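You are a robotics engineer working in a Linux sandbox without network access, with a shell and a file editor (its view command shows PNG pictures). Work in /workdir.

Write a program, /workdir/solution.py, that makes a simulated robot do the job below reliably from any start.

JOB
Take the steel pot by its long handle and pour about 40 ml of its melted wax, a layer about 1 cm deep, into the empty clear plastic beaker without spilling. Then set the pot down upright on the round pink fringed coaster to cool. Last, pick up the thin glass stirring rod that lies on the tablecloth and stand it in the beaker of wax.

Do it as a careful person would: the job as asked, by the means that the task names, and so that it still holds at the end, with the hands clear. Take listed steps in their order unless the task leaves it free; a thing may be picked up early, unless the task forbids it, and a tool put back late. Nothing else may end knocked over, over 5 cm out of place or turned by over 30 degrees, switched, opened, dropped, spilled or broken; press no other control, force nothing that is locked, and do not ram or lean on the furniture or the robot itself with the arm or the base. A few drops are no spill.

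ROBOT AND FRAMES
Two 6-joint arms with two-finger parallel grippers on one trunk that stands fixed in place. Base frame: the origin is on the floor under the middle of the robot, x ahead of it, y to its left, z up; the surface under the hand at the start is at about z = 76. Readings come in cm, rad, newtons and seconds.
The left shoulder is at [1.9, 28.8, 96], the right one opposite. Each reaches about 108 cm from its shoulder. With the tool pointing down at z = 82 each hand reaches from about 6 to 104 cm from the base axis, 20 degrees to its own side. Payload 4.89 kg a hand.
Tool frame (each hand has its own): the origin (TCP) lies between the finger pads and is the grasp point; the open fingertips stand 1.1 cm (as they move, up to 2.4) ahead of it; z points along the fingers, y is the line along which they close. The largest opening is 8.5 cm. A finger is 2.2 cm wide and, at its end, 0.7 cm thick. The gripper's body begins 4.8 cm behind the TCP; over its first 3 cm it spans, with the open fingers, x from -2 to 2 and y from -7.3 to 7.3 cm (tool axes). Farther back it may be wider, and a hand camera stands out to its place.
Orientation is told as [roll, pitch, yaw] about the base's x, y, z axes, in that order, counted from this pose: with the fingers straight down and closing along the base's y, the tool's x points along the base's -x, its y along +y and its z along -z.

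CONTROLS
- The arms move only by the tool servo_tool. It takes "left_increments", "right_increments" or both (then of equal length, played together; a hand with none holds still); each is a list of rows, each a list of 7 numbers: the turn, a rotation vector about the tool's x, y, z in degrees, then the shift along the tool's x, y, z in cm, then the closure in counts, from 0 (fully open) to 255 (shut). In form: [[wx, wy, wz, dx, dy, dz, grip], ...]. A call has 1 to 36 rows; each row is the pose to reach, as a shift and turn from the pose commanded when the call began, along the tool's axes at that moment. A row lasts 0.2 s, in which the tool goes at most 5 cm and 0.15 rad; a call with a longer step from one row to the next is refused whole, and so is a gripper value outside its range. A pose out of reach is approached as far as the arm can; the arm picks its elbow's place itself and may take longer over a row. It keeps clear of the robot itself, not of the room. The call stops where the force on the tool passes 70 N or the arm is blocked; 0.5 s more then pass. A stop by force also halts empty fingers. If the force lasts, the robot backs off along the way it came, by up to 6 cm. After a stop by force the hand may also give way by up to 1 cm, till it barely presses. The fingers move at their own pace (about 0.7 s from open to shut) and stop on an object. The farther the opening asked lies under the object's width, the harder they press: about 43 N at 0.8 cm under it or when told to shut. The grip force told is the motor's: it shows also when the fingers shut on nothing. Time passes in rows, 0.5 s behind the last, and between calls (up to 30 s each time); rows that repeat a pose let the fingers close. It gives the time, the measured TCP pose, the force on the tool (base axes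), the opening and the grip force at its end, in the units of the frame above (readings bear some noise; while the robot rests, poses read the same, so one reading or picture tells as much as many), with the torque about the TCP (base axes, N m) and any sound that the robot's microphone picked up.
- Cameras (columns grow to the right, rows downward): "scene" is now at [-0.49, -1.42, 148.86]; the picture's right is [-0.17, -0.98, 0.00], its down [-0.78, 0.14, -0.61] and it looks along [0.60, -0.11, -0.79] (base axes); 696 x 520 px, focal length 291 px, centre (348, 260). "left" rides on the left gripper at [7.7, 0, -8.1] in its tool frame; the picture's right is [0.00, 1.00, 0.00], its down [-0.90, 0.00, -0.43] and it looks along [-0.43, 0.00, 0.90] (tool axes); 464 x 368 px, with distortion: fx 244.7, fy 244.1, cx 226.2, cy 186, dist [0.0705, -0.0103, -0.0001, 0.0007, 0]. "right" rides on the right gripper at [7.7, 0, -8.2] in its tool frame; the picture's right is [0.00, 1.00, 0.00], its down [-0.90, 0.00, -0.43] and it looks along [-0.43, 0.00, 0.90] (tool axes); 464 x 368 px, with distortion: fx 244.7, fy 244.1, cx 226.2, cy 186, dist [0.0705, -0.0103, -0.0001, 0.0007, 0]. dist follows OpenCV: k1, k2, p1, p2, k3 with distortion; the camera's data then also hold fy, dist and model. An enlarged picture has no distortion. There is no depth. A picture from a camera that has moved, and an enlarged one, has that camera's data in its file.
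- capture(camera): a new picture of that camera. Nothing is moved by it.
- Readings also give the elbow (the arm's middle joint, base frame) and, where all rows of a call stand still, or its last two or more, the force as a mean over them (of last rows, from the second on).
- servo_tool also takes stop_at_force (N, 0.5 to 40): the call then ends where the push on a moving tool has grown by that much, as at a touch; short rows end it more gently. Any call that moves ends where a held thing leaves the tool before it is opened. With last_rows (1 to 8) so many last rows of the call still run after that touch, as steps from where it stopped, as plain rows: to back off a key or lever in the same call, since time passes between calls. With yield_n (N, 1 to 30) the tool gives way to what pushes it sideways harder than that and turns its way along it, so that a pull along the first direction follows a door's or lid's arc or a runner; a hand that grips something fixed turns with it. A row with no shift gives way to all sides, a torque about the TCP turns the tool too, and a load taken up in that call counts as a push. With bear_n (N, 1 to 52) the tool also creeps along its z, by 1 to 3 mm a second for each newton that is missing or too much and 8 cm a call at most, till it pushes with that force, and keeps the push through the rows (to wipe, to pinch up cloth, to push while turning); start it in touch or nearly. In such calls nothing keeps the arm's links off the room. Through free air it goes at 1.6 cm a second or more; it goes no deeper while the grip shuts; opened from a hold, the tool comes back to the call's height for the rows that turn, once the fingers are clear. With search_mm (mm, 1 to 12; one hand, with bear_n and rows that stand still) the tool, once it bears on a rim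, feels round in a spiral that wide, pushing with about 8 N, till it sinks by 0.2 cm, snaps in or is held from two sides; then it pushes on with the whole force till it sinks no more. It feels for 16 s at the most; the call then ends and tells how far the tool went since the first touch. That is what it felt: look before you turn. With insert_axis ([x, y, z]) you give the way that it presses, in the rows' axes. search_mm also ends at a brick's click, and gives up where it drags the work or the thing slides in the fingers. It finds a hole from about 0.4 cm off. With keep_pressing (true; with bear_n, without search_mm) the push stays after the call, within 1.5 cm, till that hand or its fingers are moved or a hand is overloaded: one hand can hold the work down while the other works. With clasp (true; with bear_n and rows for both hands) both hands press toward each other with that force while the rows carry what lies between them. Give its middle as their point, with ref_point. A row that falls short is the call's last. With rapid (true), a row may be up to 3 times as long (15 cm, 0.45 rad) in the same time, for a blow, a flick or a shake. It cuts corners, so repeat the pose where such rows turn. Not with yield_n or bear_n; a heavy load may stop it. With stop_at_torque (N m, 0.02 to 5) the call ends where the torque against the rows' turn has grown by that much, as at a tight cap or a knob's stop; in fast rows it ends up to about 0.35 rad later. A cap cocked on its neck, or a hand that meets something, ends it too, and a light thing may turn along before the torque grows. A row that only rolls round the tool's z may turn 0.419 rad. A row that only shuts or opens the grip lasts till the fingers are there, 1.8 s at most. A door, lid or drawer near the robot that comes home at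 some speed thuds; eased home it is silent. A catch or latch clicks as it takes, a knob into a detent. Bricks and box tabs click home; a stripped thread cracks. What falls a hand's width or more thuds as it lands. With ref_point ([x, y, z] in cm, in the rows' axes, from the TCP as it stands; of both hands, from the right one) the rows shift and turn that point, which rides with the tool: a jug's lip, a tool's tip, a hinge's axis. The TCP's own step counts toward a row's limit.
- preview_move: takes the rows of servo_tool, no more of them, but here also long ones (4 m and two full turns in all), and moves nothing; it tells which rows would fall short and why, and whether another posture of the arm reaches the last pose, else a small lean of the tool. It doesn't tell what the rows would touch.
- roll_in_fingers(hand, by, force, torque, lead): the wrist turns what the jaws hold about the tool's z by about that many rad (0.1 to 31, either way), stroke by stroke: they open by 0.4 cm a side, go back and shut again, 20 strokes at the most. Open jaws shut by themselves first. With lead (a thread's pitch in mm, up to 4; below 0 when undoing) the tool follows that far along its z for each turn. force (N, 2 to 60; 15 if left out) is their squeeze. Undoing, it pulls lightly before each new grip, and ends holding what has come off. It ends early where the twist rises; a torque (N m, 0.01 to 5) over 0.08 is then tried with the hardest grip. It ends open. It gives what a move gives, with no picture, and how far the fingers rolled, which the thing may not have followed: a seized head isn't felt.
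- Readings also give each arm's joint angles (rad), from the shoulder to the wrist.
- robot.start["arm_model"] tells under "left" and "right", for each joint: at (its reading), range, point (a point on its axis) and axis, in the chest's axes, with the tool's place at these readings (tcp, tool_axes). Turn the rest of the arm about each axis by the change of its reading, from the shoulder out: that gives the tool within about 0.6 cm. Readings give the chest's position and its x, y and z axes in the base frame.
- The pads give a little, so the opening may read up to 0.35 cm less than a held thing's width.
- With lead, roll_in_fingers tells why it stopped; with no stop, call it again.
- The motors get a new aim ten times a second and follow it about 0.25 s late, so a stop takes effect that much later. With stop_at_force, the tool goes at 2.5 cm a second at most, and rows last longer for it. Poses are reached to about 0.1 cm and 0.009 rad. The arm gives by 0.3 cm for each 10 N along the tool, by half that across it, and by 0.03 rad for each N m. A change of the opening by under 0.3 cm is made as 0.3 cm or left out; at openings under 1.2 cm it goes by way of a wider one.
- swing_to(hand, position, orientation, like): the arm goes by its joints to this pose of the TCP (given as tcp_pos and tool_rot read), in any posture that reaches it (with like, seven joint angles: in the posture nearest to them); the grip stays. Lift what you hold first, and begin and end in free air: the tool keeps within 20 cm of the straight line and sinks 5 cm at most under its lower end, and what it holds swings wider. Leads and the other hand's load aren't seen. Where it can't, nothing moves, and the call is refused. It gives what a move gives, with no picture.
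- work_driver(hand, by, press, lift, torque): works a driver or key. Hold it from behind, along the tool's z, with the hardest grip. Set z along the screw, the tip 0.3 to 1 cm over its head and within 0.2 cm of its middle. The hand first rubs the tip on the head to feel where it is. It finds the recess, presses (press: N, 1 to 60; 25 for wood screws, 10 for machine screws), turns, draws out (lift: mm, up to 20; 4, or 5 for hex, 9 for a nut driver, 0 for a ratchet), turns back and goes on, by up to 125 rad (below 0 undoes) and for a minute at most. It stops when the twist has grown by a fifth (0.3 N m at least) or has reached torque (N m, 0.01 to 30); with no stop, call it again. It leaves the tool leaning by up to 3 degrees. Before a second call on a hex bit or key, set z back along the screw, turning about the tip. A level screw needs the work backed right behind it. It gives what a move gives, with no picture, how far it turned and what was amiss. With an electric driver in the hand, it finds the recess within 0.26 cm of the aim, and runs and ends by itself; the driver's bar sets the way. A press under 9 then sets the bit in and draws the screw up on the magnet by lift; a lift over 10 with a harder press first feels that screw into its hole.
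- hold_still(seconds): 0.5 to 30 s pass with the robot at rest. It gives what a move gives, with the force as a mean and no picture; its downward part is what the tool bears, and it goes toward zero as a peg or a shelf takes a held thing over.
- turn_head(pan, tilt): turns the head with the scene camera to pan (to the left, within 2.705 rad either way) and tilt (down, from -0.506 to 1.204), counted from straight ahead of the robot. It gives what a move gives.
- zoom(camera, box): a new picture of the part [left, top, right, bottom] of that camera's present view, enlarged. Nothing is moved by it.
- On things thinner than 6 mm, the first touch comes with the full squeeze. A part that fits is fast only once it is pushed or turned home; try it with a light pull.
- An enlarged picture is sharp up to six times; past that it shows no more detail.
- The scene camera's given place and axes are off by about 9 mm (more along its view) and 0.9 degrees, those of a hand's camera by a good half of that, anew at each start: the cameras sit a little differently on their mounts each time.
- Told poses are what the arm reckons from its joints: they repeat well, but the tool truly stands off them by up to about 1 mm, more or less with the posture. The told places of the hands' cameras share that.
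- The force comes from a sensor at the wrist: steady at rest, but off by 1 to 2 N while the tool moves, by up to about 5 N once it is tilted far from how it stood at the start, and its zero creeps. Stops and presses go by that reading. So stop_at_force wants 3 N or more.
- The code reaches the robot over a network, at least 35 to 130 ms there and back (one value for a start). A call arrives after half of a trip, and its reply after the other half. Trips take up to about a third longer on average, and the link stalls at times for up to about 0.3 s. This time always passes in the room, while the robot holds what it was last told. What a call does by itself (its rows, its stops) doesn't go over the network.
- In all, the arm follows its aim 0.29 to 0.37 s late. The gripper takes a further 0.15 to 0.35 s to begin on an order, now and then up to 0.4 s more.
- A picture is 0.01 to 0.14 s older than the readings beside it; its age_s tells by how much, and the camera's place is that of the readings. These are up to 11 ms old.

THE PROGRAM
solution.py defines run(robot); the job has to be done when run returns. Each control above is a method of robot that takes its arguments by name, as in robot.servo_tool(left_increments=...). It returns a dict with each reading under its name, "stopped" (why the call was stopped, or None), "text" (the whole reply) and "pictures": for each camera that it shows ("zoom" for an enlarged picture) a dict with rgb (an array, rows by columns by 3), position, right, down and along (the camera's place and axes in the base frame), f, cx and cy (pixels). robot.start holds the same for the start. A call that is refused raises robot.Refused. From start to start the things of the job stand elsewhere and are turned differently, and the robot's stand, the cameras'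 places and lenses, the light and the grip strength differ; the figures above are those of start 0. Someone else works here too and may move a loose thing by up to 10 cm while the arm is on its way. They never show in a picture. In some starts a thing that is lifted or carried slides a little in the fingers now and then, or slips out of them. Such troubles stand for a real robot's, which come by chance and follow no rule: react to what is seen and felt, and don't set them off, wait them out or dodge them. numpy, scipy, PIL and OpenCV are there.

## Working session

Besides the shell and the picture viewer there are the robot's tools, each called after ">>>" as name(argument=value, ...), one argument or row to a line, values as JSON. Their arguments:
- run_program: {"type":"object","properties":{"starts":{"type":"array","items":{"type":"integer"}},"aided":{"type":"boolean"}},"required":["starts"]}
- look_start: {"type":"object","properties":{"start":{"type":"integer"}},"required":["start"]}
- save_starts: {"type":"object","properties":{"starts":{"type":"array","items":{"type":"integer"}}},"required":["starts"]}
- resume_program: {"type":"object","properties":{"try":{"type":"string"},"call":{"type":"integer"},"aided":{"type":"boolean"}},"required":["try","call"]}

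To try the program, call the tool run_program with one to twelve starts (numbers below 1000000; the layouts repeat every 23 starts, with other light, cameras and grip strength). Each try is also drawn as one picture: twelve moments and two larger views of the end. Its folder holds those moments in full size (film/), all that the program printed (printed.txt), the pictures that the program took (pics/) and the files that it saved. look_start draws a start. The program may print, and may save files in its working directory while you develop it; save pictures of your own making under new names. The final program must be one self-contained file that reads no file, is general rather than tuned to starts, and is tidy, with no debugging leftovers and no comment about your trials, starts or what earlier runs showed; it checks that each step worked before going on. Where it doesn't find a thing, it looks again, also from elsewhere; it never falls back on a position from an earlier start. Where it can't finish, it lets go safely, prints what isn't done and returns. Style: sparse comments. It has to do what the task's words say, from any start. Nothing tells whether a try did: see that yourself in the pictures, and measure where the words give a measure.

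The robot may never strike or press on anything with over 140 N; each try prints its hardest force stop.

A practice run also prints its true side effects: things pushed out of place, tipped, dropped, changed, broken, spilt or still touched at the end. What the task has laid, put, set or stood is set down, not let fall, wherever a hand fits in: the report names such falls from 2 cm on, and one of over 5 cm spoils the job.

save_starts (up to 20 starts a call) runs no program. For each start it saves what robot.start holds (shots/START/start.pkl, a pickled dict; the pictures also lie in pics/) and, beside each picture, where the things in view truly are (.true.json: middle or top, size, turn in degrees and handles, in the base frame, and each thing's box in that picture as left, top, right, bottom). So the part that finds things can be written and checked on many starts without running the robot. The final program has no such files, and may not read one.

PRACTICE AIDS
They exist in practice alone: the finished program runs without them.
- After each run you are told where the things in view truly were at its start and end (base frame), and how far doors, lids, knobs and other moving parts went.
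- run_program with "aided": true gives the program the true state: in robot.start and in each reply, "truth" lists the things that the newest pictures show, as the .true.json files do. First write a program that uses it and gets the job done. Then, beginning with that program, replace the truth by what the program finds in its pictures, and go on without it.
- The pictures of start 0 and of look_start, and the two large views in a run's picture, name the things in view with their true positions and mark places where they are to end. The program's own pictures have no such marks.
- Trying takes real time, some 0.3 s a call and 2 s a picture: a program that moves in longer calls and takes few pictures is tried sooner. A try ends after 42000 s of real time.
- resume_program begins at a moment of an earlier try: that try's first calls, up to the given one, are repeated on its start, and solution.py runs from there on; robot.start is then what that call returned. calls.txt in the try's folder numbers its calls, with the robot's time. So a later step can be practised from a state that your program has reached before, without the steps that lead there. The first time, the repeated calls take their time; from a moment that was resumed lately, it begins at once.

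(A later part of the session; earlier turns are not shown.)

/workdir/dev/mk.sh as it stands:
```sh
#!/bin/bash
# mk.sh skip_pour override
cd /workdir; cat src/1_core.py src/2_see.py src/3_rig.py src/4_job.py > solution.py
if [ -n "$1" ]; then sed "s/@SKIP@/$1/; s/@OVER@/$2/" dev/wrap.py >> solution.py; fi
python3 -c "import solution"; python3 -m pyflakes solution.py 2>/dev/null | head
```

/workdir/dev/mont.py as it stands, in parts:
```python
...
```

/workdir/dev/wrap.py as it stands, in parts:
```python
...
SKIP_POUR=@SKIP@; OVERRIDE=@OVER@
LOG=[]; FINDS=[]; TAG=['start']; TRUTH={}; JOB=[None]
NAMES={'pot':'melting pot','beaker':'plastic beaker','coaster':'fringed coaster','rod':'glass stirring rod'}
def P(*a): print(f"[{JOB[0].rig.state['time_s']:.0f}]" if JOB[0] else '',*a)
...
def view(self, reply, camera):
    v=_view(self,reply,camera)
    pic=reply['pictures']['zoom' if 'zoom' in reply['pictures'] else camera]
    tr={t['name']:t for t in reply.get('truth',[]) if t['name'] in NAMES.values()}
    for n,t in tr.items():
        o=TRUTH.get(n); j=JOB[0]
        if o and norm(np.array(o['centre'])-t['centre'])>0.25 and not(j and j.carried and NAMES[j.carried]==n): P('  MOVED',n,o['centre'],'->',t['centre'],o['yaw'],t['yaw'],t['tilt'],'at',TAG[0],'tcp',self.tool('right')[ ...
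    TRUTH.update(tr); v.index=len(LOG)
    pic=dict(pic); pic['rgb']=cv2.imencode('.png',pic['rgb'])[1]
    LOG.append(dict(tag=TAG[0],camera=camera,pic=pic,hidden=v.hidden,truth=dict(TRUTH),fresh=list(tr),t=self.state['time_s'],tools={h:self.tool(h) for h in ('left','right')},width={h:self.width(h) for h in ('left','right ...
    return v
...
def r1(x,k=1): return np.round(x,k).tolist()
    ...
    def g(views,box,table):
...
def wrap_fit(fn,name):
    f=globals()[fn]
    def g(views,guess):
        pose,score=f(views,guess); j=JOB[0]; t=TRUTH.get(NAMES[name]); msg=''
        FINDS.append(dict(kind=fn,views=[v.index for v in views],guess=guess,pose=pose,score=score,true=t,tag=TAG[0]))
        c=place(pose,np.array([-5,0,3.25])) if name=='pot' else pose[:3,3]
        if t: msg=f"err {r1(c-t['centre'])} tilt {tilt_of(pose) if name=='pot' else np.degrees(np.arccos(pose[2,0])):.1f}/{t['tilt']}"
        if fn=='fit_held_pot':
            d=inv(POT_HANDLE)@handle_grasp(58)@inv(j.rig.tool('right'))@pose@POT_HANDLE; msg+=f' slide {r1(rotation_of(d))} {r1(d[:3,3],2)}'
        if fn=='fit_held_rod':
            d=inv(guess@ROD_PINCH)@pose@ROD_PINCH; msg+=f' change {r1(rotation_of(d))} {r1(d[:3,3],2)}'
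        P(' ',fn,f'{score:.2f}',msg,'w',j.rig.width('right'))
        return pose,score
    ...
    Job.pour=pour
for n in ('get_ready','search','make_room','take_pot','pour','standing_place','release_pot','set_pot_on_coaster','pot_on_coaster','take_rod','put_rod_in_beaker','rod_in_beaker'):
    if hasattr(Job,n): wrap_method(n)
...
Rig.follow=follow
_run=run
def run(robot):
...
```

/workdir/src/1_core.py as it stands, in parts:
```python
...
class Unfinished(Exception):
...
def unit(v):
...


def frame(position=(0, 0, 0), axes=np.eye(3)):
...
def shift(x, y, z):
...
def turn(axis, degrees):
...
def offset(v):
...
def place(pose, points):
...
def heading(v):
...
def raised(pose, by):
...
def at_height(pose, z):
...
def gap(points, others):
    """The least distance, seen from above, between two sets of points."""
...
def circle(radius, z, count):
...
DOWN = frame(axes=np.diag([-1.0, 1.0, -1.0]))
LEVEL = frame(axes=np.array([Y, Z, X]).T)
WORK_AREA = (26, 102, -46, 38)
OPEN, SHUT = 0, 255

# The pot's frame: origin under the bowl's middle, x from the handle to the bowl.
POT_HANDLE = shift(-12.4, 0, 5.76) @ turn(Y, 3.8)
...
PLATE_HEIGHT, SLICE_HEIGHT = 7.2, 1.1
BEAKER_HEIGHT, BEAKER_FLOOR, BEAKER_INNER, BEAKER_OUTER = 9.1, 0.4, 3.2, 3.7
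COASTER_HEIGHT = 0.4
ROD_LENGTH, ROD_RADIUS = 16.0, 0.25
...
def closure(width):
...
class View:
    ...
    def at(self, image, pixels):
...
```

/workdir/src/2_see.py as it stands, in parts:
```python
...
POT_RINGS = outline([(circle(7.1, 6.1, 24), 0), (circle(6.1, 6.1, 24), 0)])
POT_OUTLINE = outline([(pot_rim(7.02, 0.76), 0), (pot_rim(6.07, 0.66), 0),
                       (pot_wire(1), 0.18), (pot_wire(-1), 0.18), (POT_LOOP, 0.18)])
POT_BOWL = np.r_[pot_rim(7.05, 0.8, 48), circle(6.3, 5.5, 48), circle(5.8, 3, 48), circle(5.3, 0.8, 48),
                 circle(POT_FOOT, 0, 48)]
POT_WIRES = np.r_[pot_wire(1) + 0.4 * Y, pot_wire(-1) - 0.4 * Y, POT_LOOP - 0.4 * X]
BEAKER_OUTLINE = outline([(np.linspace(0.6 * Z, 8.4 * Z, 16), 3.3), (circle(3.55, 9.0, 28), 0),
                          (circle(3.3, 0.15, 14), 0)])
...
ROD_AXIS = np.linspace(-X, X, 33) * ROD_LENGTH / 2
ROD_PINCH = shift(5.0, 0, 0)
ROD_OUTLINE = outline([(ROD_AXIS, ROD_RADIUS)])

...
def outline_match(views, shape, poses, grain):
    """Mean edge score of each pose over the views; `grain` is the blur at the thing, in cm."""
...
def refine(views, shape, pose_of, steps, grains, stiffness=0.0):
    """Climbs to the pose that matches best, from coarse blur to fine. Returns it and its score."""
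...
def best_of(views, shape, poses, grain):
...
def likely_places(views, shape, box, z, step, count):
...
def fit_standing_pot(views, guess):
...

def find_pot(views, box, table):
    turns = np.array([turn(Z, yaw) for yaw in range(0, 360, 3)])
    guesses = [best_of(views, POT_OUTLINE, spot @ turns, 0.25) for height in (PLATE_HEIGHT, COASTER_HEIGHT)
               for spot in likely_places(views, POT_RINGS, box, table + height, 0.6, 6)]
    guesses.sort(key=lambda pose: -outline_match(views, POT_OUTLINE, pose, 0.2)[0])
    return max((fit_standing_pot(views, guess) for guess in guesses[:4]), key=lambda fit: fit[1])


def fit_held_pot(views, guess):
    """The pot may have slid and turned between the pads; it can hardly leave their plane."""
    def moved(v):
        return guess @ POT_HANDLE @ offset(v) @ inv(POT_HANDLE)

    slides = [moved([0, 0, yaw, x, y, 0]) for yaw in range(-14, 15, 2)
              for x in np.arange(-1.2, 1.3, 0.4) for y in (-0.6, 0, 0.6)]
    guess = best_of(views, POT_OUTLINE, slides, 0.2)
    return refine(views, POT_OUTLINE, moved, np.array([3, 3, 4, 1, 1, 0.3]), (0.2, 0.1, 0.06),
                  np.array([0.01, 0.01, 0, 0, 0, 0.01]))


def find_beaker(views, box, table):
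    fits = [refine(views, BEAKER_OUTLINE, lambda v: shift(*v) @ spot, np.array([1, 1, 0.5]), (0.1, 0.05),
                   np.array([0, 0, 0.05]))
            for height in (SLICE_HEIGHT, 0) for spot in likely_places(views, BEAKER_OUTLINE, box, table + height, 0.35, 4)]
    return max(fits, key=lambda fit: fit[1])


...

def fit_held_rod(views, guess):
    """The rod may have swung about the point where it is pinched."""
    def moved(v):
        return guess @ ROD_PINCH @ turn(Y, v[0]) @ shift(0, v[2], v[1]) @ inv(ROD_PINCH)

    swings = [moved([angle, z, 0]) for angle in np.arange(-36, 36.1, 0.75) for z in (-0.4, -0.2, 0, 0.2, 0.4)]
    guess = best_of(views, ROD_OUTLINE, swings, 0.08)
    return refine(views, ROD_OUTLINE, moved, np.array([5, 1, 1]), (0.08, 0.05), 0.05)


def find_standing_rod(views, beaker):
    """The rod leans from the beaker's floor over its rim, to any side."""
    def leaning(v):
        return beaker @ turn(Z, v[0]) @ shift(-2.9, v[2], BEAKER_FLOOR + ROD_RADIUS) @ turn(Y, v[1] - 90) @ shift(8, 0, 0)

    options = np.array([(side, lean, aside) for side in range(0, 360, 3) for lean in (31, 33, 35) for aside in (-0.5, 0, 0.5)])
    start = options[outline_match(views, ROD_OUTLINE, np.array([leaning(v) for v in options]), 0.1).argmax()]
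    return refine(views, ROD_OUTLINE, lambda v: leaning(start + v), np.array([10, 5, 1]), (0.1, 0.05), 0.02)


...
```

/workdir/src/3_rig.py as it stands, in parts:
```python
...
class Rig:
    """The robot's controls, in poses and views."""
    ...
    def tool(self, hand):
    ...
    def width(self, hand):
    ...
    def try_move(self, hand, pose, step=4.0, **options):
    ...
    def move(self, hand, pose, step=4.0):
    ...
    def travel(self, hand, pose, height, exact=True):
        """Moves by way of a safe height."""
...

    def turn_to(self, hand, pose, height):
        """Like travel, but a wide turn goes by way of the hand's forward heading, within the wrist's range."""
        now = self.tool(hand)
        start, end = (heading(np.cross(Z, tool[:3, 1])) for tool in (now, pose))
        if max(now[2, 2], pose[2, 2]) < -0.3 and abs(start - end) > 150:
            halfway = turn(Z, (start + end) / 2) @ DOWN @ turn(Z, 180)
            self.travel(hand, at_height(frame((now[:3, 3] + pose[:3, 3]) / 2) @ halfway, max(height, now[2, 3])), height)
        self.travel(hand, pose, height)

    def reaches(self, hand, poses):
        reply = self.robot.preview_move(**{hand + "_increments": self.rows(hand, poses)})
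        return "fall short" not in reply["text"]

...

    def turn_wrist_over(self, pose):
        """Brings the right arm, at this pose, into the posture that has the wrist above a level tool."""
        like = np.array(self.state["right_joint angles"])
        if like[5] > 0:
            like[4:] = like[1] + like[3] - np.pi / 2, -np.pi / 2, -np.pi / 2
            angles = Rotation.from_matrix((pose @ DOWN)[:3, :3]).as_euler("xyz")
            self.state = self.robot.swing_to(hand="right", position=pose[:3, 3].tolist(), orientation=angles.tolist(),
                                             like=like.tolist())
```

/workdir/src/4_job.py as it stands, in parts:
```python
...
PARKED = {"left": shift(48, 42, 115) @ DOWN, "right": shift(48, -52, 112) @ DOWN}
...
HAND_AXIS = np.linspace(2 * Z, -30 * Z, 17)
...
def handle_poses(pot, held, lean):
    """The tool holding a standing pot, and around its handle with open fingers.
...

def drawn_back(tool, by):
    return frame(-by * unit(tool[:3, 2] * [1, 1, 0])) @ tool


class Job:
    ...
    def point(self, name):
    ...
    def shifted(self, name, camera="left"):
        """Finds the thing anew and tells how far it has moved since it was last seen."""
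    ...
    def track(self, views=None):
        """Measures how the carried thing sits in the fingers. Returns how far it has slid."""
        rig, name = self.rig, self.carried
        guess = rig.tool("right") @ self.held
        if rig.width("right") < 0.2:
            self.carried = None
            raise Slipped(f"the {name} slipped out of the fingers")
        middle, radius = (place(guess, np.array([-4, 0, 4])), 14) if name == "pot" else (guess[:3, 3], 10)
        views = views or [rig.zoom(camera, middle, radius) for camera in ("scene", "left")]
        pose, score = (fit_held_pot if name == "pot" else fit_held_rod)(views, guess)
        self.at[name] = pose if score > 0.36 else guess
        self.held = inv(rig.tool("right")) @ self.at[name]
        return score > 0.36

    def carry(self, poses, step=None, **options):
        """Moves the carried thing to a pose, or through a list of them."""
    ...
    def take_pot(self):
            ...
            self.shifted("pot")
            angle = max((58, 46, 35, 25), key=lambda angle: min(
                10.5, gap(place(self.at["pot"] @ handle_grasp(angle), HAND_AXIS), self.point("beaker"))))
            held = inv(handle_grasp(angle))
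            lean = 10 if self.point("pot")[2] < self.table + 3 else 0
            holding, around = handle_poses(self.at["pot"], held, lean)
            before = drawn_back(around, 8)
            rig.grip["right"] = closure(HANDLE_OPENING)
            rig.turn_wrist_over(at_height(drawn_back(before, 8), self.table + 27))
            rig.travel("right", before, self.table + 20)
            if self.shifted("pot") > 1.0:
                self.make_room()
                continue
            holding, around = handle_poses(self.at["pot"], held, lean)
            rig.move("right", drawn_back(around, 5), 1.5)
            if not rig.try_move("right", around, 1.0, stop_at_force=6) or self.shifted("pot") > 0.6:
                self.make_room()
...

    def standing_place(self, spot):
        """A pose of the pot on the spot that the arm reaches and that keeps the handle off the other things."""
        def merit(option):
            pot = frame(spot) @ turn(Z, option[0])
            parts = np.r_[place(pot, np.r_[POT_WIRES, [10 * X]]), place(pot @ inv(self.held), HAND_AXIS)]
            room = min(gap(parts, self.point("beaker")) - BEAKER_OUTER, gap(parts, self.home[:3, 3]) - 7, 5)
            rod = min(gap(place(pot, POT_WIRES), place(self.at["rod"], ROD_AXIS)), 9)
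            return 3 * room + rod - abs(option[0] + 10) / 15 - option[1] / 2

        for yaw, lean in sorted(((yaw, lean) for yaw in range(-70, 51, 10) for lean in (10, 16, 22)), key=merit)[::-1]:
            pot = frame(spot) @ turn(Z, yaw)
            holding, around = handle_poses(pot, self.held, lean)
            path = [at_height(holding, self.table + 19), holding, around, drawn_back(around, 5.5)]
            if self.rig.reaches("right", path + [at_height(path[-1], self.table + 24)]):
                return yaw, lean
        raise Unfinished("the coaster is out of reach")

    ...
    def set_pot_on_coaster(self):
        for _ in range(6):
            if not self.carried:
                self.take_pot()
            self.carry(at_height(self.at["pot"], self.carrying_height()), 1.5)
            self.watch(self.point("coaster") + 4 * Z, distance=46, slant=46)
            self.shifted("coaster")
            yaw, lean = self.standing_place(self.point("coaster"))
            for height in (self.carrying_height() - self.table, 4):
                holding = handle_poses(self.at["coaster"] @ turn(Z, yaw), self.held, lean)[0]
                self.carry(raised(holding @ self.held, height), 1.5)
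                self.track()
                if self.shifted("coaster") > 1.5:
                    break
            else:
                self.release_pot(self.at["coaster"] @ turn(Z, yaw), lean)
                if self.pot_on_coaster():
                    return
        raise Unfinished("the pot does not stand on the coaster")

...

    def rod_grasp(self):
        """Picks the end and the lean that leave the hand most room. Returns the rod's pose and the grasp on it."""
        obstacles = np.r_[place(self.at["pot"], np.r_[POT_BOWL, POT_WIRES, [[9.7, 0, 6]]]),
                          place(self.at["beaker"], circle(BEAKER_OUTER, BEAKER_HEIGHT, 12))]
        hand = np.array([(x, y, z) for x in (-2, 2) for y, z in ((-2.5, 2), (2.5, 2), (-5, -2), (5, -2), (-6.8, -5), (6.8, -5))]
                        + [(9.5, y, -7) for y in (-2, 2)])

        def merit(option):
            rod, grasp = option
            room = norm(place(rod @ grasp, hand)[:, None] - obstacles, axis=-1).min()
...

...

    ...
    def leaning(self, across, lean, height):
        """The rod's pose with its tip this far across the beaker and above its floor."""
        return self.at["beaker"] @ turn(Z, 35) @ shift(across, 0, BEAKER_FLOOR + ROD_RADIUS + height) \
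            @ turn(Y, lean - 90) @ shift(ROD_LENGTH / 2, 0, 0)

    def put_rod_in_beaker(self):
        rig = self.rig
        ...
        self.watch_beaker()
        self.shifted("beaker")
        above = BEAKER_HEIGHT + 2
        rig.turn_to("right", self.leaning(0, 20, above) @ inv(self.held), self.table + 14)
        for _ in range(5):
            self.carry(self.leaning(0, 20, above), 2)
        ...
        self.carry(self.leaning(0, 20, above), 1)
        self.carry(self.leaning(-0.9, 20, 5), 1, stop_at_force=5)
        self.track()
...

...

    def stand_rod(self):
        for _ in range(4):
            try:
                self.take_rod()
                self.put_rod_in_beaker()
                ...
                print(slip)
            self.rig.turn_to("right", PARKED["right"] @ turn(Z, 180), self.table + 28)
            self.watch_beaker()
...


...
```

>>> run_program(
  starts=[0,2],
  aided=true,
)

```text
start 0: the program crashed; ended at 126 s after 85 calls; force stops 0; side effects: none; picture: runs/012_start0/film.png
truly, at the start (base frame, cm): melting pot middle [78.2, 12.4, 86.4], turned -109.0 degrees; plastic beaker middle [76.8, -5.5, 81.6], turned -132.0 degrees; fringed coaster middle [52.3, -2.5, 76.2], turned 61.0 degrees; glass stirring rod middle [43.0, -23.0, 76.2], turned -90.0 degrees; wax beaker top [76.8, -5.5, 77.5], turned -132.0 degrees; power strip switch middle [61.9, 26.2, 79.0], turned to 12.0 degrees (shut -12.0, open 12.0); hot plate plug middle [70.0, 26.3, 79.0], turned -90.0 degrees; empty tealight tin middle [77.5, 30.6, 86.8], turned -93.0 degrees; power strip middle [66.3, 26.3, 77.4], turned -90.0 degrees; hot plate cord middle [63.8, 20.7, 74.9]; paper tissue middle [68.1, -21.4, 76.7], its own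 corners [[68.5, -16.4, 76.6], [68.1, -16.4, 76.6], [68.1, -16.4, 76.7], [68.5, -16.5, 76.7]], 29% lying open; paper tissue middle [67.4, -20.2, 76.5], its own corners [[68.8, -15.4, 76.2], [68.4, -15.4, 76.2], [68.4, -15.4, 76.3], [68.8, -15.5, 76.4]], 28% lying open; empty tealight tin middle [80.1, 29.5, 87.2], turned -80.0 degrees; paper tissue middle [67.3, -18.7, 76.2], its own corners [[69.5, -14.2, 76.0], [69.1, -14.1, 76.1], [69.0, -14.1, 76.1], [69.4, -14.3, 76.2]], 29% lying open; empty tealight tin middle [75.0, 34.6, 85.5], turned -90.0 degrees; empty tealight tin middle [74.9, 37.8, 87.0], turned -107.0 degrees
truly, at the end (base frame, cm): melting pot middle [46.8, -1.4, 79.6], turned -101.0 degrees; plastic beaker middle [76.8, -5.5, 81.6], turned -132.0 degrees; fringed coaster middle [52.3, -2.5, 76.2], turned 61.0 degrees; glass stirring rod middle [43.0, -23.0, 76.2], turned -90.0 degrees; wax beaker top [76.8, -5.5, 77.5], turned -132.0 degrees; paper tissue middle [67.4, -20.2, 76.5], its own corners [[68.8, -15.4, 76.2], [68.4, -15.4, 76.2], [68.4, -15.4, 76.3], [68.8, -15.5, 76.4]], 28% lying open; paper tissue middle [67.3, -18.7, 76.2], its own corners [[69.5, -14.2, 76.0], [69.1, -14.1, 76.1], [69.0, -14.1, 76.1], [69.4, -14.3, 76.2]], 29% lying open; paper tissue middle [68.1, -21.4, 76.7], its own corners [[68.5, -16.4, 76.6], [68.1, -16.4, 76.6], [68.1, -16.4, 76.7], [68.5, -16.5, 76.7]], 29% lying open; wicked tealight tin middle [76.7, -28.1, 77.0], turned 4.0 degrees; wicked tealight tin middle [77.5, -16.8, 77.0], turned 126.0 degrees; empty tealight tin middle [74.9, 37.8, 87.0], turned -107.0 degrees; wicked tealight tin middle [79.4, -20.3, 77.0], turned -57.0 degrees; wicked tealight tin middle [79.8, -24.3, 77.1], turned -157.0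 degrees; wood slice coaster middle [76.4, -5.1, 76.5], turned -50.0 degrees; wicked tealight tin middle [80.6, -28.1, 77.0], turned 17.0 degrees; power strip switch middle [61.9, 26.2, 79.0], turned to 12.0 degrees (shut -12.0, open 12.0)
truly, parts that move: power strip switch turns from -12 (shut) to 12 (open) degrees: 12 at the start, 12 to 12 on the way, 12 at the end; heat dial turns from 0 (shut) to 180 (open) degrees: 0 at the start, 0 to 0 on the way, 0 at the end
0.1, -0.1, 0.3] tilt 22.0/22 slide [0.4, -0.3, 0.6] [0.03, -0.18, 0.29] w 0.43
[87]  find beaker 0.622 err [0.1, -0.1, 0.1] 0.0 
[91] pour -> 1.2
1.2
[91] set_pot_on_coaster
[95]  find coaster 0.096 err [0.0, 0.0, 0.1] 0.0 
[95] standing_place
[95] standing_place -> (-10, 10)
[101]   fit_held_pot 0.87 err [-0.1, -0.1, 0.1] tilt 10.0/10 slide [-0.1, -0.6, 0.1] [-0.06, -0.02, 0.22] w 0.43
[101]  find coaster 0.091 err [-0.1, 0.1, 0.1] 0.0 
[103]   fit_held_pot 0.86 err [0.1, -0.0, 0.1] tilt 9.6/10 slide [0.6, -0.7, 0.2] [0.02, 0.01, 0.21] w 0.43
[103]  find coaster 0.048 err [-0.4, 0.2, 0.1] 0.0 
[103] release_pot
[115] pot_on_coaster
[115]   MOVED melting pot [47.7, -0.9, 84.8] -> [46.8, -1.4, 79.6] -99.0 -101.0 0 at pot_on_coaster tcp [ 36.  -4. 100.]
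[115]  find pot 0.834 err [0.0, -0.0, 0.0] -0.2 
[115]  find coaster 0.019 err [3.1, 9.7, 0.1] 0.0 (under pot) 
[115] pot_on_coaster -> True
[120] take_rod
[126]   ! right None miss [-0.95, 1.46, -0.19] 11.4 at [47.04, -21.63, 99.92] F [-0.5, 0.3, -0.5]
[126]   ! right None miss [-0.91, 1.31, -0.29] 10.7 at [47.08, -21.78, 99.82] F [-0.4, 0.2, -0.5]
[126] wall 303 cpu 21 {'melting pot': ([46.8, -1.4, 79.6], -101.0, 0), 'plastic beaker': ([76.8, -5.5, 81.6], -132.0, 0), 'fringed coaster': ([52.3, -2.5, 76.2], 61.0, 0), 'glass stirring rod': ([43.0, -23.0, 76.2], -90.0, 90)}
Traceback (most recent call last):
  File "solution.py", line 1127, in run
    try: _run(robot)
         ~~~~^^^^^^^
  File "solution.py", line 1032, in run
    job.stand_rod()
    ~~~~~~~~~~~~~^^
  File "solution.py", line 1013, in stand_rod
    self.take_rod()
    ~~~~~~~~~~~~~^^
  File "solution.py", line 1106, in g
    r=f(self,*a,**k)
  File "solution.py", line 954, in take_rod
    rig.turn_to("right", raised(rod @ grasp, 16), self.table + 24)
    ~~~~~~~~~~~^^^^^^^^^^^^^^^^^^^^^^^^^^^^^^^^^^^^^^^^^^^^^^^^^^^
  File "solution.py", line 591, in turn_to
    self.travel(hand, pose, height)
    ~~~~~~~~~~~^^^^^^^^^^^^^^^^^^^^
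  File "solution.py", line 580, in travel
    self.move(hand, stop)
    ~~~~~~~~~^^^^^^^^^^^^
  File "solution.py", line 569, in move
    raise Unfinished(f"the {hand} arm did not get where it had to go ({self.state['stopped']})")
<run_path>.Unfinished: the right arm did not get where it had to go (None)

start 2: the program crashed; ended at 126 s after 85 calls; force stops 0; side effects: none; picture: runs/012_start2/film.png
truly, at the start (base frame, cm): melting pot middle [82.3, 16.1, 86.4], turned -90.0 degrees; plastic beaker middle [81.8, -0.5, 81.6], turned -132.0 degrees; fringed coaster middle [57.0, -3.2, 76.2], turned 155.0 degrees; glass stirring rod middle [48.0, -18.0, 76.2], turned -90.0 degrees; wax beaker top [81.8, -0.5, 77.5], turned -132.0 degrees; power strip switch middle [66.9, 31.2, 79.0], turned to 12.0 degrees (shut -12.0, open 12.0); paper tissue middle [72.4, -15.2, 76.5], its own corners [[73.8, -10.4, 76.2], [73.4, -10.4, 76.2], [73.4, -10.4, 76.3], [73.8, -10.5, 76.4]], 28% lying open; paper tissue middle [73.1, -16.4, 76.7], its own corners [[73.5, -11.4, 76.6], [73.1, -11.4, 76.6], [73.1, -11.4, 76.7], [73.5, -11.5, 76.7]], 29% lying open; paper tissue middle [72.3, -13.7, 76.2], its own corners [[74.5, -9.2, 76.0], [74.1, -9.1, 76.1], [74.0, -9.1, 76.1], [74.4, -9.3, 76.2]], 29% lying open
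truly, at the end (base frame, cm): melting pot middle [51.5, -2.0, 79.6], turned -101.0 degrees; plastic beaker middle [81.8, -0.5, 81.6], turned -132.0 degrees; fringed coaster middle [57.0, -3.2, 76.2], turned 155.0 degrees; glass stirring rod middle [48.0, -18.0, 76.2], turned -90.0 degrees; wax beaker top [81.8, -0.5, 77.5], turned -132.0 degrees; paper tissue middle [72.4, -15.2, 76.5], its own corners [[73.8, -10.4, 76.2], [73.4, -10.4, 76.2], [73.4, -10.4, 76.3], [73.8, -10.5, 76.4]], 28% lying open; paper tissue middle [72.3, -13.7, 76.2], its own corners [[74.5, -9.2, 76.0], [74.1, -9.1, 76.1], [74.0, -9.1, 76.1], [74.4, -9.3, 76.2]], 29% lying open; paper tissue middle [73.1, -16.4, 76.7], its own corners [[73.5, -11.4, 76.6], [73.1, -11.4, 76.6], [73.1, -11.4, 76.7], [73.5, -11.5, 76.7]], 29% lying open; power strip switch middle [66.9, 31.2, 79.0], turned to 12.0 degrees (shut -12.0, open 12.0); empty tealight tin middle [79.9, 42.8, 87.0], turned -107.0 degrees
truly, parts that move: power strip switch turns from -12 (shut) to 12 (open) degrees: 12 at the start, 12 to 12 on the way, 12 at the end; heat dial turns from 0 (shut) to 180 (open) degrees: 0 at the start, 0 to 0 on the way, 0 at the end
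1 err [-0.1, 0.0, 0.2] tilt 22.4/23 slide [0.7, 0.3, 0.7] [-0.14, -0.23, 0.25] w 0.44
[87]  find beaker 0.637 err [0.1, -0.2, 0.1] 0.0 
[91] pour -> 1.2
1.2
[91] set_pot_on_coaster
[96]  find coaster 0.099 err [0.1, 0.1, 0.1] 0.0 
[96] standing_place
[96] standing_place -> (-10, 10)
[101]   fit_held_pot 0.86 err [-0.0, 0.0, 0.1] tilt 9.9/10 slide [0.3, -0.3, -0.2] [-0.13, -0.02, 0.07] w 0.44
[101]  find coaster 0.095 err [0.0, 0.2, 0.1] 0.0 
[104]   fit_held_pot 0.84 err [0.0, 0.1, -0.0] tilt 9.8/10 slide [0.8, -0.2, 0.1] [-0.09, -0.02, 0.02] w 0.44
[104]  find coaster 0.069 err [-0.3, 0.3, 0.1] 0.0 
[104] release_pot
[117] pot_on_coaster
[117]   MOVED melting pot [52.5, -1.8, 84.9] -> [51.5, -2.0, 79.6] -100.0 -101.0 0 at pot_on_coaster tcp [ 41.  -5. 100.]
[117]  find pot 0.840 err [0.2, 0.0, -0.1] 0.4 
[117]  find coaster 0.010 err [-3.0, 10.0, 0.1] 0.0 (under pot) 
[117] pot_on_coaster -> True
[122] take_rod
[125]   ! right None miss [-0.31, 1.41, -0.2] 10.2 at [42.68, -16.6, 99.9] F [0.5, 0.0, 0.2]
[126]   ! right None miss [-0.27, 1.42, -0.3] 9.5 at [42.72, -16.59, 99.8] F [0.4, -0.4, 0.5]
[126] wall 313 cpu 21 {'melting pot': ([51.5, -2.0, 79.6], -101.0, 0), 'plastic beaker': ([81.8, -0.5, 81.6], -132.0, 0), 'fringed coaster': ([57.0, -3.2, 76.2], 155.0, 0), 'glass stirring rod': ([48.0, -18.0, 76.2], -90.0, 90)}
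Traceback (most recent call last):
  File "solution.py", line 1127, in run
    try: _run(robot)
         ~~~~^^^^^^^
  File "solution.py", line 1032, in run
    job.stand_rod()
    ~~~~~~~~~~~~~^^
  File "solution.py", line 1013, in stand_rod
    self.take_rod()
    ~~~~~~~~~~~~~^^
  File "solution.py", line 1106, in g
    r=f(self,*a,**k)
  File "solution.py", line 954, in take_rod
    rig.turn_to("right", raised(rod @ grasp, 16), self.table + 24)
    ~~~~~~~~~~~^^^^^^^^^^^^^^^^^^^^^^^^^^^^^^^^^^^^^^^^^^^^^^^^^^^
  File "solution.py", line 591, in turn_to
    self.travel(hand, pose, height)
    ~~~~~~~~~~~^^^^^^^^^^^^^^^^^^^^
  File "solution.py", line 580, in travel
    self.move(hand, stop)
    ~~~~~~~~~^^^^^^^^^^^^
  File "solution.py", line 569, in move
    raise Unfinished(f"the {hand} arm did not get where it had to go ({self.state['stopped']})")
<run_path>.Unfinished: the right arm did not get where it had to go (None)
```

```bash
cd /workdir; cat runs/012_start0/printed.txt | head -48; head -32 runs/012_start2/printed.txt;  python3 dev/mont.py view/m.png 3:600 runs/012_start0/film/{05,06,07,09,10,11}*
```

```text
[0] get_ready
[32] cal ({'left': [0.59, -1.04, 0.16, 0.0, -0.05, -0.02], 'right': [0.5, -0.46, 0.76, 0.19, 0.4, 0.8], 'scene': [-0.75, -1.1, -0.01, -0.27, -0.45, -0.17]}, np.float64(76.11))
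[32] search
[32]  find pot 0.803 err [0.0, -0.1, 0.2] -0.1 
[32] search
[32]  find beaker 0.578 err [1.4, -0.2, -0.9] 0.0 
[32] search
[32]  find coaster 0.097 err [-0.1, -0.1, 0.1] 0.0 
[32] search
[32]  find rod 0.591 err [-0.0, -0.0, 0.1] -0.6 
[32] take_pot
[48]  find pot 0.770 err [-0.1, -0.0, 0.2] -0.3 
[56]  find pot 0.759 err [-0.1, -0.0, 0.2] -0.2 
[60]  find pot 0.783 err [-0.1, -0.1, 0.2] -0.1 
[68]   fit_held_pot 0.78 err [0.1, -0.1, 0.1] tilt 1.1/1 slide [0.4, -0.6, 0.2] [0.14, 0.01, 0.2] w 0.43
[70] pour
[77]   fit_held_pot 0.81 err [0.0, -0.1, 0.1] tilt 0.1/0 slide [0.3, -0.3, 0.3] [0.08, -0.09, 0.22] w 0.43
[77]  find beaker 0.617 err [0.0, -0.1, 0.1] 0.0 
[82]  find beaker 0.628 err [-0.0, -0.2, 0.1] 0.0 
[84]   fit_held_pot 0.77 err [0.4, -0.0, -0.1] tilt 2.1/0 slide [2.2, -0.1, 1.0] [0.41, -0.1, 0.06] w 0.43
[87]   fit_held_pot 0.80 err [-0.1, -0.1, 0.3] tilt 22.0/22 slide [0.4, -0.3, 0.6] [0.03, -0.18, 0.29] w 0.43
[87]  find beaker 0.622 err [0.1, -0.1, 0.1] 0.0 
[91] pour -> 1.2
1.2
[91] set_pot_on_coaster
[95]  find coaster 0.096 err [0.0, 0.0, 0.1] 0.0 
[95] standing_place
[95] standing_place -> (-10, 10)
[101]   fit_held_pot 0.87 err [-0.1, -0.1, 0.1] tilt 10.0/10 slide [-0.1, -0.6, 0.1] [-0.06, -0.02, 0.22] w 0.43
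[101]  find coaster 0.091 err [-0.1, 0.1, 0.1] 0.0 
[103]   fit_held_pot 0.86 err [0.1, -0.0, 0.1] tilt 9.6/10 slide [0.6, -0.7, 0.2] [0.02, 0.01, 0.21] w 0.43
[103]  find coaster 0.048 err [-0.4, 0.2, 0.1] 0.0 
[103] release_pot
[115] pot_on_coaster
[115]   MOVED melting pot [47.7, -0.9, 84.8] -> [46.8, -1.4, 79.6] -99.0 -101.0 0 at pot_on_coaster tcp [ 36.  -4. 100.]
[115]  find pot 0.834 err [0.0, -0.0, 0.0] -0.2 
[115]  find coaster 0.019 err [3.1, 9.7, 0.1] 0.0 (under pot) 
[115] pot_on_coaster -> True
[120] take_rod
[126]   ! right None miss [-0.95, 1.46, -0.19] 11.4 at [47.04, -21.63, 99.92] F [-0.5, 0.3, -0.5]
[126]   ! right None miss [-0.91, 1.31, -0.29] 10.7 at [47.08, -21.78, 99.82] F [-0.4, 0.2, -0.5]
[126] wall 303 cpu 21 {'melting pot': ([46.8, -1.4, 79.6], -101.0, 0), 'plastic beaker': ([76.8, -5.5, 81.6], -132.0, 0), 'fringed coaster': ([52.3, -2.5, 76.2], 61.0, 0), 'glass stirring rod': ([43.0, -23.0, 76.2], -90.0, 90)}
Traceback (most recent call last):
  File "solution.py", line 1127, in run
[0] get_ready
[32] cal ({'left': [0.14, -0.14, -0.31, 0.16, 0.02, -0.66], 'right': [-0.08, 0.16, 0.34, 0.02, 0.26, -0.16], 'scene': [-0.27, 1.01, 0.5, -0.06, -0.08, -1.19]}, np.float64(76.1))
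[32] search
[32]  find pot 0.698 err [-0.1, 0.1, 0.2] 178.1 BAD 
[32] search
[32]  find beaker 0.579 err [1.4, -0.1, -0.9] 0.0 
[32] search
[32]  find coaster 0.098 err [-0.0, 0.0, 0.1] 0.0 
[32] search
[32]  find rod 0.821 err [-0.0, -0.0, 0.1] 0.0 
[32] take_pot
[48]  find pot 0.796 err [0.1, 0.1, -0.0] 0.5 
[56]  find pot 0.777 err [0.1, 0.1, -0.0] 0.5 
[61]  find pot 0.770 err [0.0, 0.1, 0.0] 0.6 
[68]   fit_held_pot 0.80 err [0.0, 0.1, 0.1] tilt 1.2/1 slide [0.5, -0.7, -0.1] [-0.12, -0.03, 0.03] w 0.44
[70] pour
[77]   fit_held_pot 0.80 err [0.0, -0.0, 0.1] tilt 0.5/0 slide [0.7, -0.2, -0.4] [-0.12, -0.09, 0.07] w 0.44
[77]  find beaker 0.603 err [0.1, -0.0, 0.1] 0.0 
[82]  find beaker 0.627 err [0.1, -0.2, 0.1] 0.0 
[84]   fit_held_pot 0.74 err [-0.2, 0.2, 0.2] tilt 2.3/0 slide [3.0, 0.1, -0.6] [-0.37, 0.0, 0.23] w 0.44
[87]   fit_held_pot 0.81 err [-0.1, 0.0, 0.2] tilt 22.4/23 slide [0.7, 0.3, 0.7] [-0.14, -0.23, 0.25] w 0.44
[87]  find beaker 0.637 err [0.1, -0.2, 0.1] 0.0 
[91] pour -> 1.2
1.2
[91] set_pot_on_coaster
[96]  find coaster 0.099 err [0.1, 0.1, 0.1] 0.0 
[96] standing_place
[96] standing_place -> (-10, 10)
[101]   fit_held_pot 0.86 err [-0.0, 0.0, 0.1] tilt 9.9/10 slide [0.3, -0.3, -0.2] [-0.13, -0.02, 0.07] w 0.44
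[101]  find coaster 0.095 err [0.0, 0.2, 0.1] 0.0 
[104]   fit_held_pot 0.84 err [0.0, 0.1, -0.0] tilt 9.8/10 slide [0.8, -0.2, 0.1] [-0.09, -0.02, 0.02] w 0.44
[104]  find coaster 0.069 err [-0.3, 0.3, 0.1] 0.0 
```

View /workdir/view/m.png

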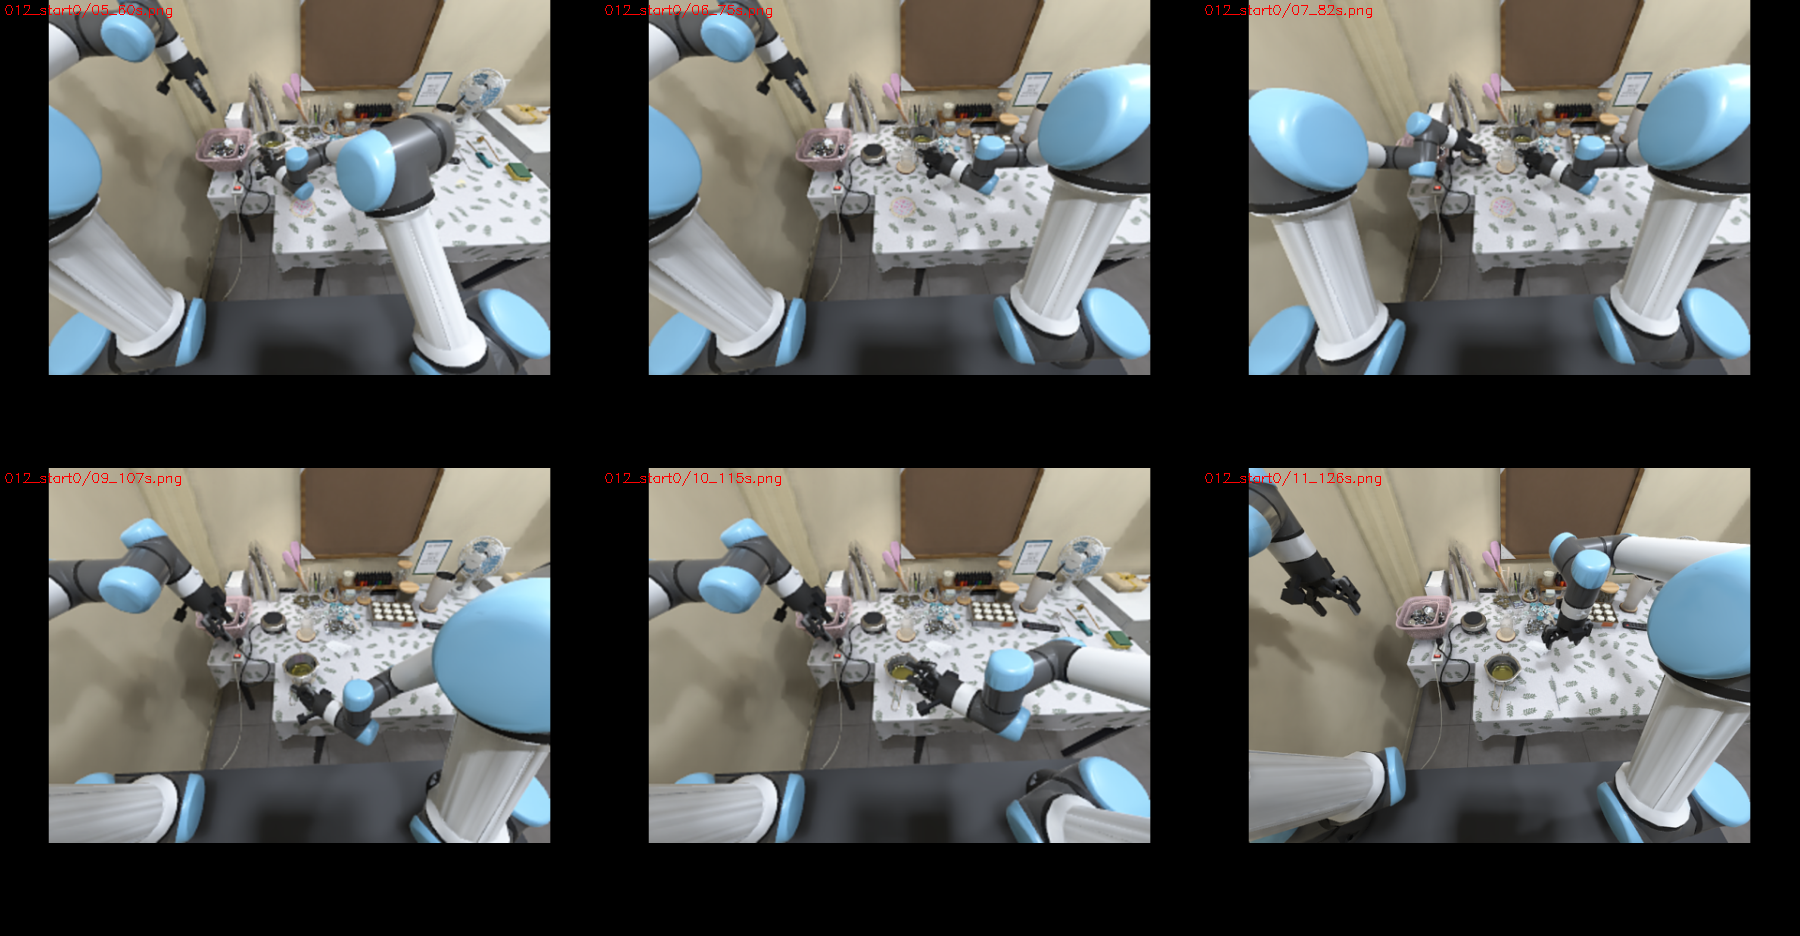

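```bash
cd /workdir; python3 - <<'E'
s=open('src/2_see.py').read()
a=s.index("def find_pot("); b=s.index("def find_beaker(")
s=s[:a]+'''def find_pot(views, box, table):
    turns = np.array([turn(Z, yaw) for yaw in range(0, 360, 3)])
    guesses = [best_of(views, POT_OUTLINE, spot @ turns, 0.25) for height in (PLATE_HEIGHT, COASTER_HEIGHT)
               for spot in likely_places(views, POT_RINGS, box, table + height, 0.6, 6)]
    guesses.sort(key=lambda pose: -outline_match(views, POT_OUTLINE, pose, 0.2)[0])
    best = max((fit_standing_pot(views, guess) for guess in guesses[:3]), key=lambda fit: fit[1])
    return max(best, fit_standing_pot(views, best[0] @ turn(Z, 180)), key=lambda fit: fit[1])


def fit_held_pot(views, tool, held):
    """The handle may have slid and turned between the pads; it can hardly leave their plane."""
    handle = LEVEL @ held @ POT_HANDLE
    handle = tool @ inv(LEVEL) @ frame(handle[:3, 3] * [1, 1, 0]) @ turn(Z, heading(handle[:3, 0]))

    def moved(v):
        return handle @ offset(v) @ inv(POT_HANDLE)

    slides = [moved([0, 0, yaw, x, y, 0]) for yaw in range(-14, 15, 2)
              for x in np.arange(-1.2, 1.3, 0.4) for y in (-0.6, 0, 0.6)]
    handle = best_of(views, POT_OUTLINE, slides, 0.2) @ POT_HANDLE
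    return refine(views, POT_OUTLINE, moved, np.array([1.5, 2.5, 4, 1, 1, 0.3]), (0.2, 0.1, 0.06),
                  np.array([0.02, 0.01, 0, 0, 0, 0.01]))


'''+s[b:]
a=s.index("def fit_held_rod("); b=s.index("def find_standing_rod(")
s=s[:a]+'''def fit_held_rod(views, tool, held):
    """The rod may have swung about the fingertips."""
    def moved(v):
        return tool @ shift(0, v[2], FINGERTIP + v[1]) @ turn(Y, v[0]) @ shift(0, 0, -FINGERTIP) @ held

    swings = [moved([angle, z, 0]) for angle in np.arange(-36, 36.1, 0.75) for z in (-0.4, -0.2, 0, 0.2, 0.4)]
    held = inv(tool) @ best_of(views, ROD_OUTLINE, swings, 0.08)
    return refine(views, ROD_OUTLINE, moved, np.array([5, 1, 1]), (0.08, 0.05), 0.05)


'''+s[b:]
s=s.replace("ROD_PINCH = shift(5.0, 0, 0)\n","")
open('src/2_see.py','w').write(s)

s=open('src/1_core.py').read()
s=s.replace("OPEN, SHUT = 0, 255\n","OPEN, SHUT = 0, 255\nFINGERTIP = 2.4\n")
open('src/1_core.py','w').write(s)

s=open('src/3_rig.py').read()
a=s.index("    def turn_to("); b=s.index("    def reaches(")
s=s[:a]+s[b:]
a=s.index("    def turn_wrist_over(")
s=s[:a]+'''    def turn_wrist(self, pose, over):
        """Swings the right arm to the pose if its wrist has to change posture. `over` suits a level tool."""
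        like = np.array(self.state["right_joint angles"])
        if (like[5] < 0) != over:
            like[4:] = np.array([like[1] + like[3], 0, 0]) + np.radians([-90, -90, -90] if over else [0, 90, 0])
            angles = Rotation.from_matrix((pose @ DOWN)[:3, :3]).as_euler("xyz")
            self.state = self.robot.swing_to(hand="right", position=pose[:3, 3].tolist(), orientation=angles.tolist(),
                                             like=like.tolist())


'''
open('src/3_rig.py','w').write(s)

s=open('src/4_job.py').read()
s=s.replace("rig.turn_wrist_over(at_height(drawn_back(before, 8), self.table + 27))","rig.turn_wrist(at_height(drawn_back(before, 8), self.table + 27), over=True)")
s=s.replace("(fit_held_pot if name == \"pot\" else fit_held_rod)(views, guess)","(fit_held_pot if name == \"pot\" else fit_held_rod)(views, rig.tool(\"right\"), self.held)")
s=s.replace('''def drawn_back(''','''def rod_grasp(rod, pot, beaker):
    """The end and the lean that leave the hand room. Returns the room, the rod's pose and the grasp on it."""
    obstacles = np.r_[place(pot, np.r_[POT_BOWL[:96], POT_WIRES, POT_HOOK]),
                      place(beaker, circle(BEAKER_OUTER, BEAKER_HEIGHT, 16))]
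    flank = np.linspace([0, 2.1, 2.4], [0, 6.5, -5.5], 7)
    hand = np.concatenate([flank * [1, side, 1] + x * X for side in (1, -1) for x in (-2, 0, 2)]
                          + [circle(2.4, -6.5, 6) + 8 * X])
    options = []
    for end in (rod, rod @ turn(Z, 180)):
        for reach, lean in ((6.0, 0), (7.0, 0), (7.0, 12), (7.0, 24)):
            grasp = shift(reach, 0, -ROD_RADIUS) @ turn(Y, lean) @ DOWN @ shift(1.1, 0, -FINGERTIP)
            way = np.concatenate([place(raised(end @ grasp, up), hand) for up in (0, 1.5, 3)])
            room = norm(way[:, None] - obstacles, axis=-1).min()
            twist = abs(heading(place(turn(Z, -20), end[:3, 0])))
            if twist < 166:
                options.append((min(room, 2.5) - twist / 300 - lean / 40 - reach / 10, room, end, grasp))
    return max(options, key=lambda option: option[0])[1:]


def drawn_back(''')
a=s.index("    def rod_grasp(self)"); b=s.index("    def leaning(")
s=s[:a]+'''    def away_from_rod(self, point):
        """The level direction from the rod to the point, and their distance."""
        ways = (point - place(self.at["rod"], ROD_AXIS)) * [1, 1, 0]
        way = ways[norm(ways, axis=1).argmin()]
        return unit(way), norm(way)

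    def take_rod(self):
        rig = self.rig
        for _ in range(6):
            rig.grip["right"] = OPEN
            rig.travel("right", frame(self.point("rod") + [4, 0, 22]) @ turn(Z, 20) @ DOWN, self.table + 22)
            self.shifted("rod", "right")
            _, rod, grasp = rod_grasp(self.at["rod"], self.at["pot"], self.at["beaker"])
            rig.grip["right"] = closure(2.2)
            for height in (14, 6):
                rig.move("right", raised(rod @ grasp, height), 3)
                if self.shifted("rod", "right") > 1.5:
                    break
                rod = max((self.at["rod"], self.at["rod"] @ turn(Z, 180)), key=lambda end: end[:3, 0] @ rod[:3, 0])
            else:
                rig.move("right", raised(rod @ grasp, 3), 1.5)
                if rig.try_move("right", raised(rod @ grasp, 0.6), 1.0, stop_at_force=6):
                    rig.try_move("right", raised(rod @ grasp, -0.7), 0.1, stop_at_force=3)
                    rig.move("right", raised(rig.tool("right"), 0.1), 0.5)
                    rig.set_grip("right", SHUT)
                if 0.2 < rig.width("right") < 0.8:
                    self.carried, self.held, self.home = "rod", inv(rig.tool("right")) @ rod, rod
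                    self.at["rod"] = rod
                    way, distance = self.away_from_rod(self.point("pot"))
                    self.carry(raised(rod, 2), 1)
                    self.carry(frame(-way * np.clip(12 - distance, 0, 5)) @ raised(rod, 3), 1.5)
                    return
                rig.set_grip("right", closure(2.2))
        raise Unfinished("the rod could not be gripped")

'''+s[b:]
s=s.replace("turn(Z, 35) @ shift(across","turn(Z, 40) @ shift(across")
s=s.replace('''        rig.turn_to("right", self.leaning(0, 20, above) @ inv(self.held), self.table + 14)
''','''        hanging = self.leaning(0, 22, above)
        self.carry(frame(self.point("beaker") + [-14, -12, 14]) @ turn(Z, 40), 3)
        self.carry(frame([-8, -7, 0]) @ hanging, 3)
''').replace("self.leaning(0, 20, above)","self.leaning(0, 22, above)").replace("self.leaning(-0.9, 20, 5)","self.leaning(-0.9, 22, 5)")
s=s.replace('''    def stand_rod(self):
''','''    def stand_rod(self):
        self.rig.move("right", frame([44, -30, self.table + 32], self.rig.tool("right")[:3, :3]))
        self.rig.turn_wrist(frame([52, -30, self.table + 32]) @ DOWN, over=False)
''').replace('self.rig.turn_to("right", PARKED["right"] @ turn(Z, 180), self.table + 28)','self.rig.travel("right", PARKED["right"], self.table + 26)')
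s=s.replace('''            parts = np.r_[place(pot, np.r_[POT_WIRES, [10 * X]]), place(pot @ inv(self.held), HAND_AXIS)]
''','''            parts = np.r_[place(pot, np.r_[POT_WIRES, POT_HOOK]), place(pot @ inv(self.held), HAND_AXIS)]
''').replace('''            rod = min(gap(place(pot, POT_WIRES), place(self.at["rod"], ROD_AXIS)), 9)
            return 3 * room + rod - abs(option[0] + 10) / 15 - option[1] / 2
''','''            for_rod = min(rod_grasp(self.at["rod"], pot, self.at["beaker"])[0], 2.5)
            return 3 * room + 3 * for_rod - abs(yaw + 10) / 15
''').replace("def merit(option):\n            pot = frame(spot) @ turn(Z, option[0])","def merit(yaw):\n            pot = self.on_coaster(yaw)")
s=s.replace('''        for yaw, lean in sorted(((yaw, lean) for yaw in range(-70, 51, 10) for lean in (10, 16, 22)), key=merit)[::-1]:
            pot = frame(spot) @ turn(Z, yaw)
            holding, around = handle_poses(pot, self.held, lean)
''','''        merits = {yaw: merit(yaw) for yaw in range(-70, 51, 10)}
        options = [(yaw, lean) for yaw in merits for lean in (10, 16, 22)]
        for yaw, lean in sorted(options, key=lambda option: option[1] / 3 - merits[option[0]]):
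            holding, around = handle_poses(self.on_coaster(yaw), self.held, lean)
''')
s=s.replace('''    def standing_place(self, spot):
        """A pose of the pot on the spot that the arm reaches and that keeps the handle off the other things."""
''','''    def on_coaster(self, yaw):
        """The pot's place: it rocks back a little when let go, and it leaves room for a rod close by."""
        way, distance = self.away_from_rod(self.point("coaster"))
        return frame(self.point("coaster") + 0.7 * way * (distance < 13)) @ turn(Z, yaw) @ shift(0.5, 0, 0)

    def standing_place(self):
        """A heading of the pot and a lean of the hand that the arm reaches, clear of the other things."""
''').replace('self.standing_place(self.point("coaster"))','self.standing_place()').replace('self.at["coaster"] @ turn(Z, yaw)','self.on_coaster(yaw)')
open('src/4_job.py','w').write(s)
s=open('src/2_see.py').read()
s=s.replace("BEAKER_OUTLINE =","POT_HOOK = np.array([(9.7, y, z) for y in (-1.8, 0, 1.8) for z in (4, 6)])\nBEAKER_OUTLINE =")
open('src/2_see.py','w').write(s)

s=open('dev/wrap.py').read()
s=s.replace("""    def g(views,guess):
        pose,score=f(views,guess);""","""    def g(views,*a):
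        guess=a[0]@a[1] if len(a)>1 else a[0]
        pose,score=f(views,*a);""").replace("guess=guess,","args=a,").replace("inv(guess@ROD_PINCH)@pose@ROD_PINCH","inv(guess@shift(5,0,0))@pose@shift(5,0,0)")
s=s.replace("not(j and j.carried and NAMES[j.carried]==n)","not(j and (j.carried and NAMES[j.carried]==n or n in WAS))").replace("TRUTH.update(tr);","TRUTH.update(tr); WAS.difference_update(tr); WAS.update([NAMES[JOB[0].carried]] if JOB[0] and JOB[0].carried else []);").replace("JOB=[None]","JOB=[None]; WAS=set()")
s=s.replace("'search',","")
s=s.replace("_run=run","""_sg=Rig.set_grip
def set_grip(self,hand,c):
    _sg(self,hand,c); P('  grip',c,'w',self.width(hand),'tcp',r1(self.tool(hand)[:3,3],2),'F',self.state[hand+'_wrist_force'])
Rig.set_grip=set_grip
_run=run""")
open('dev/wrap.py','w').write(s)
E
dev/mk.sh 1 1
```

```text
(no output)
```

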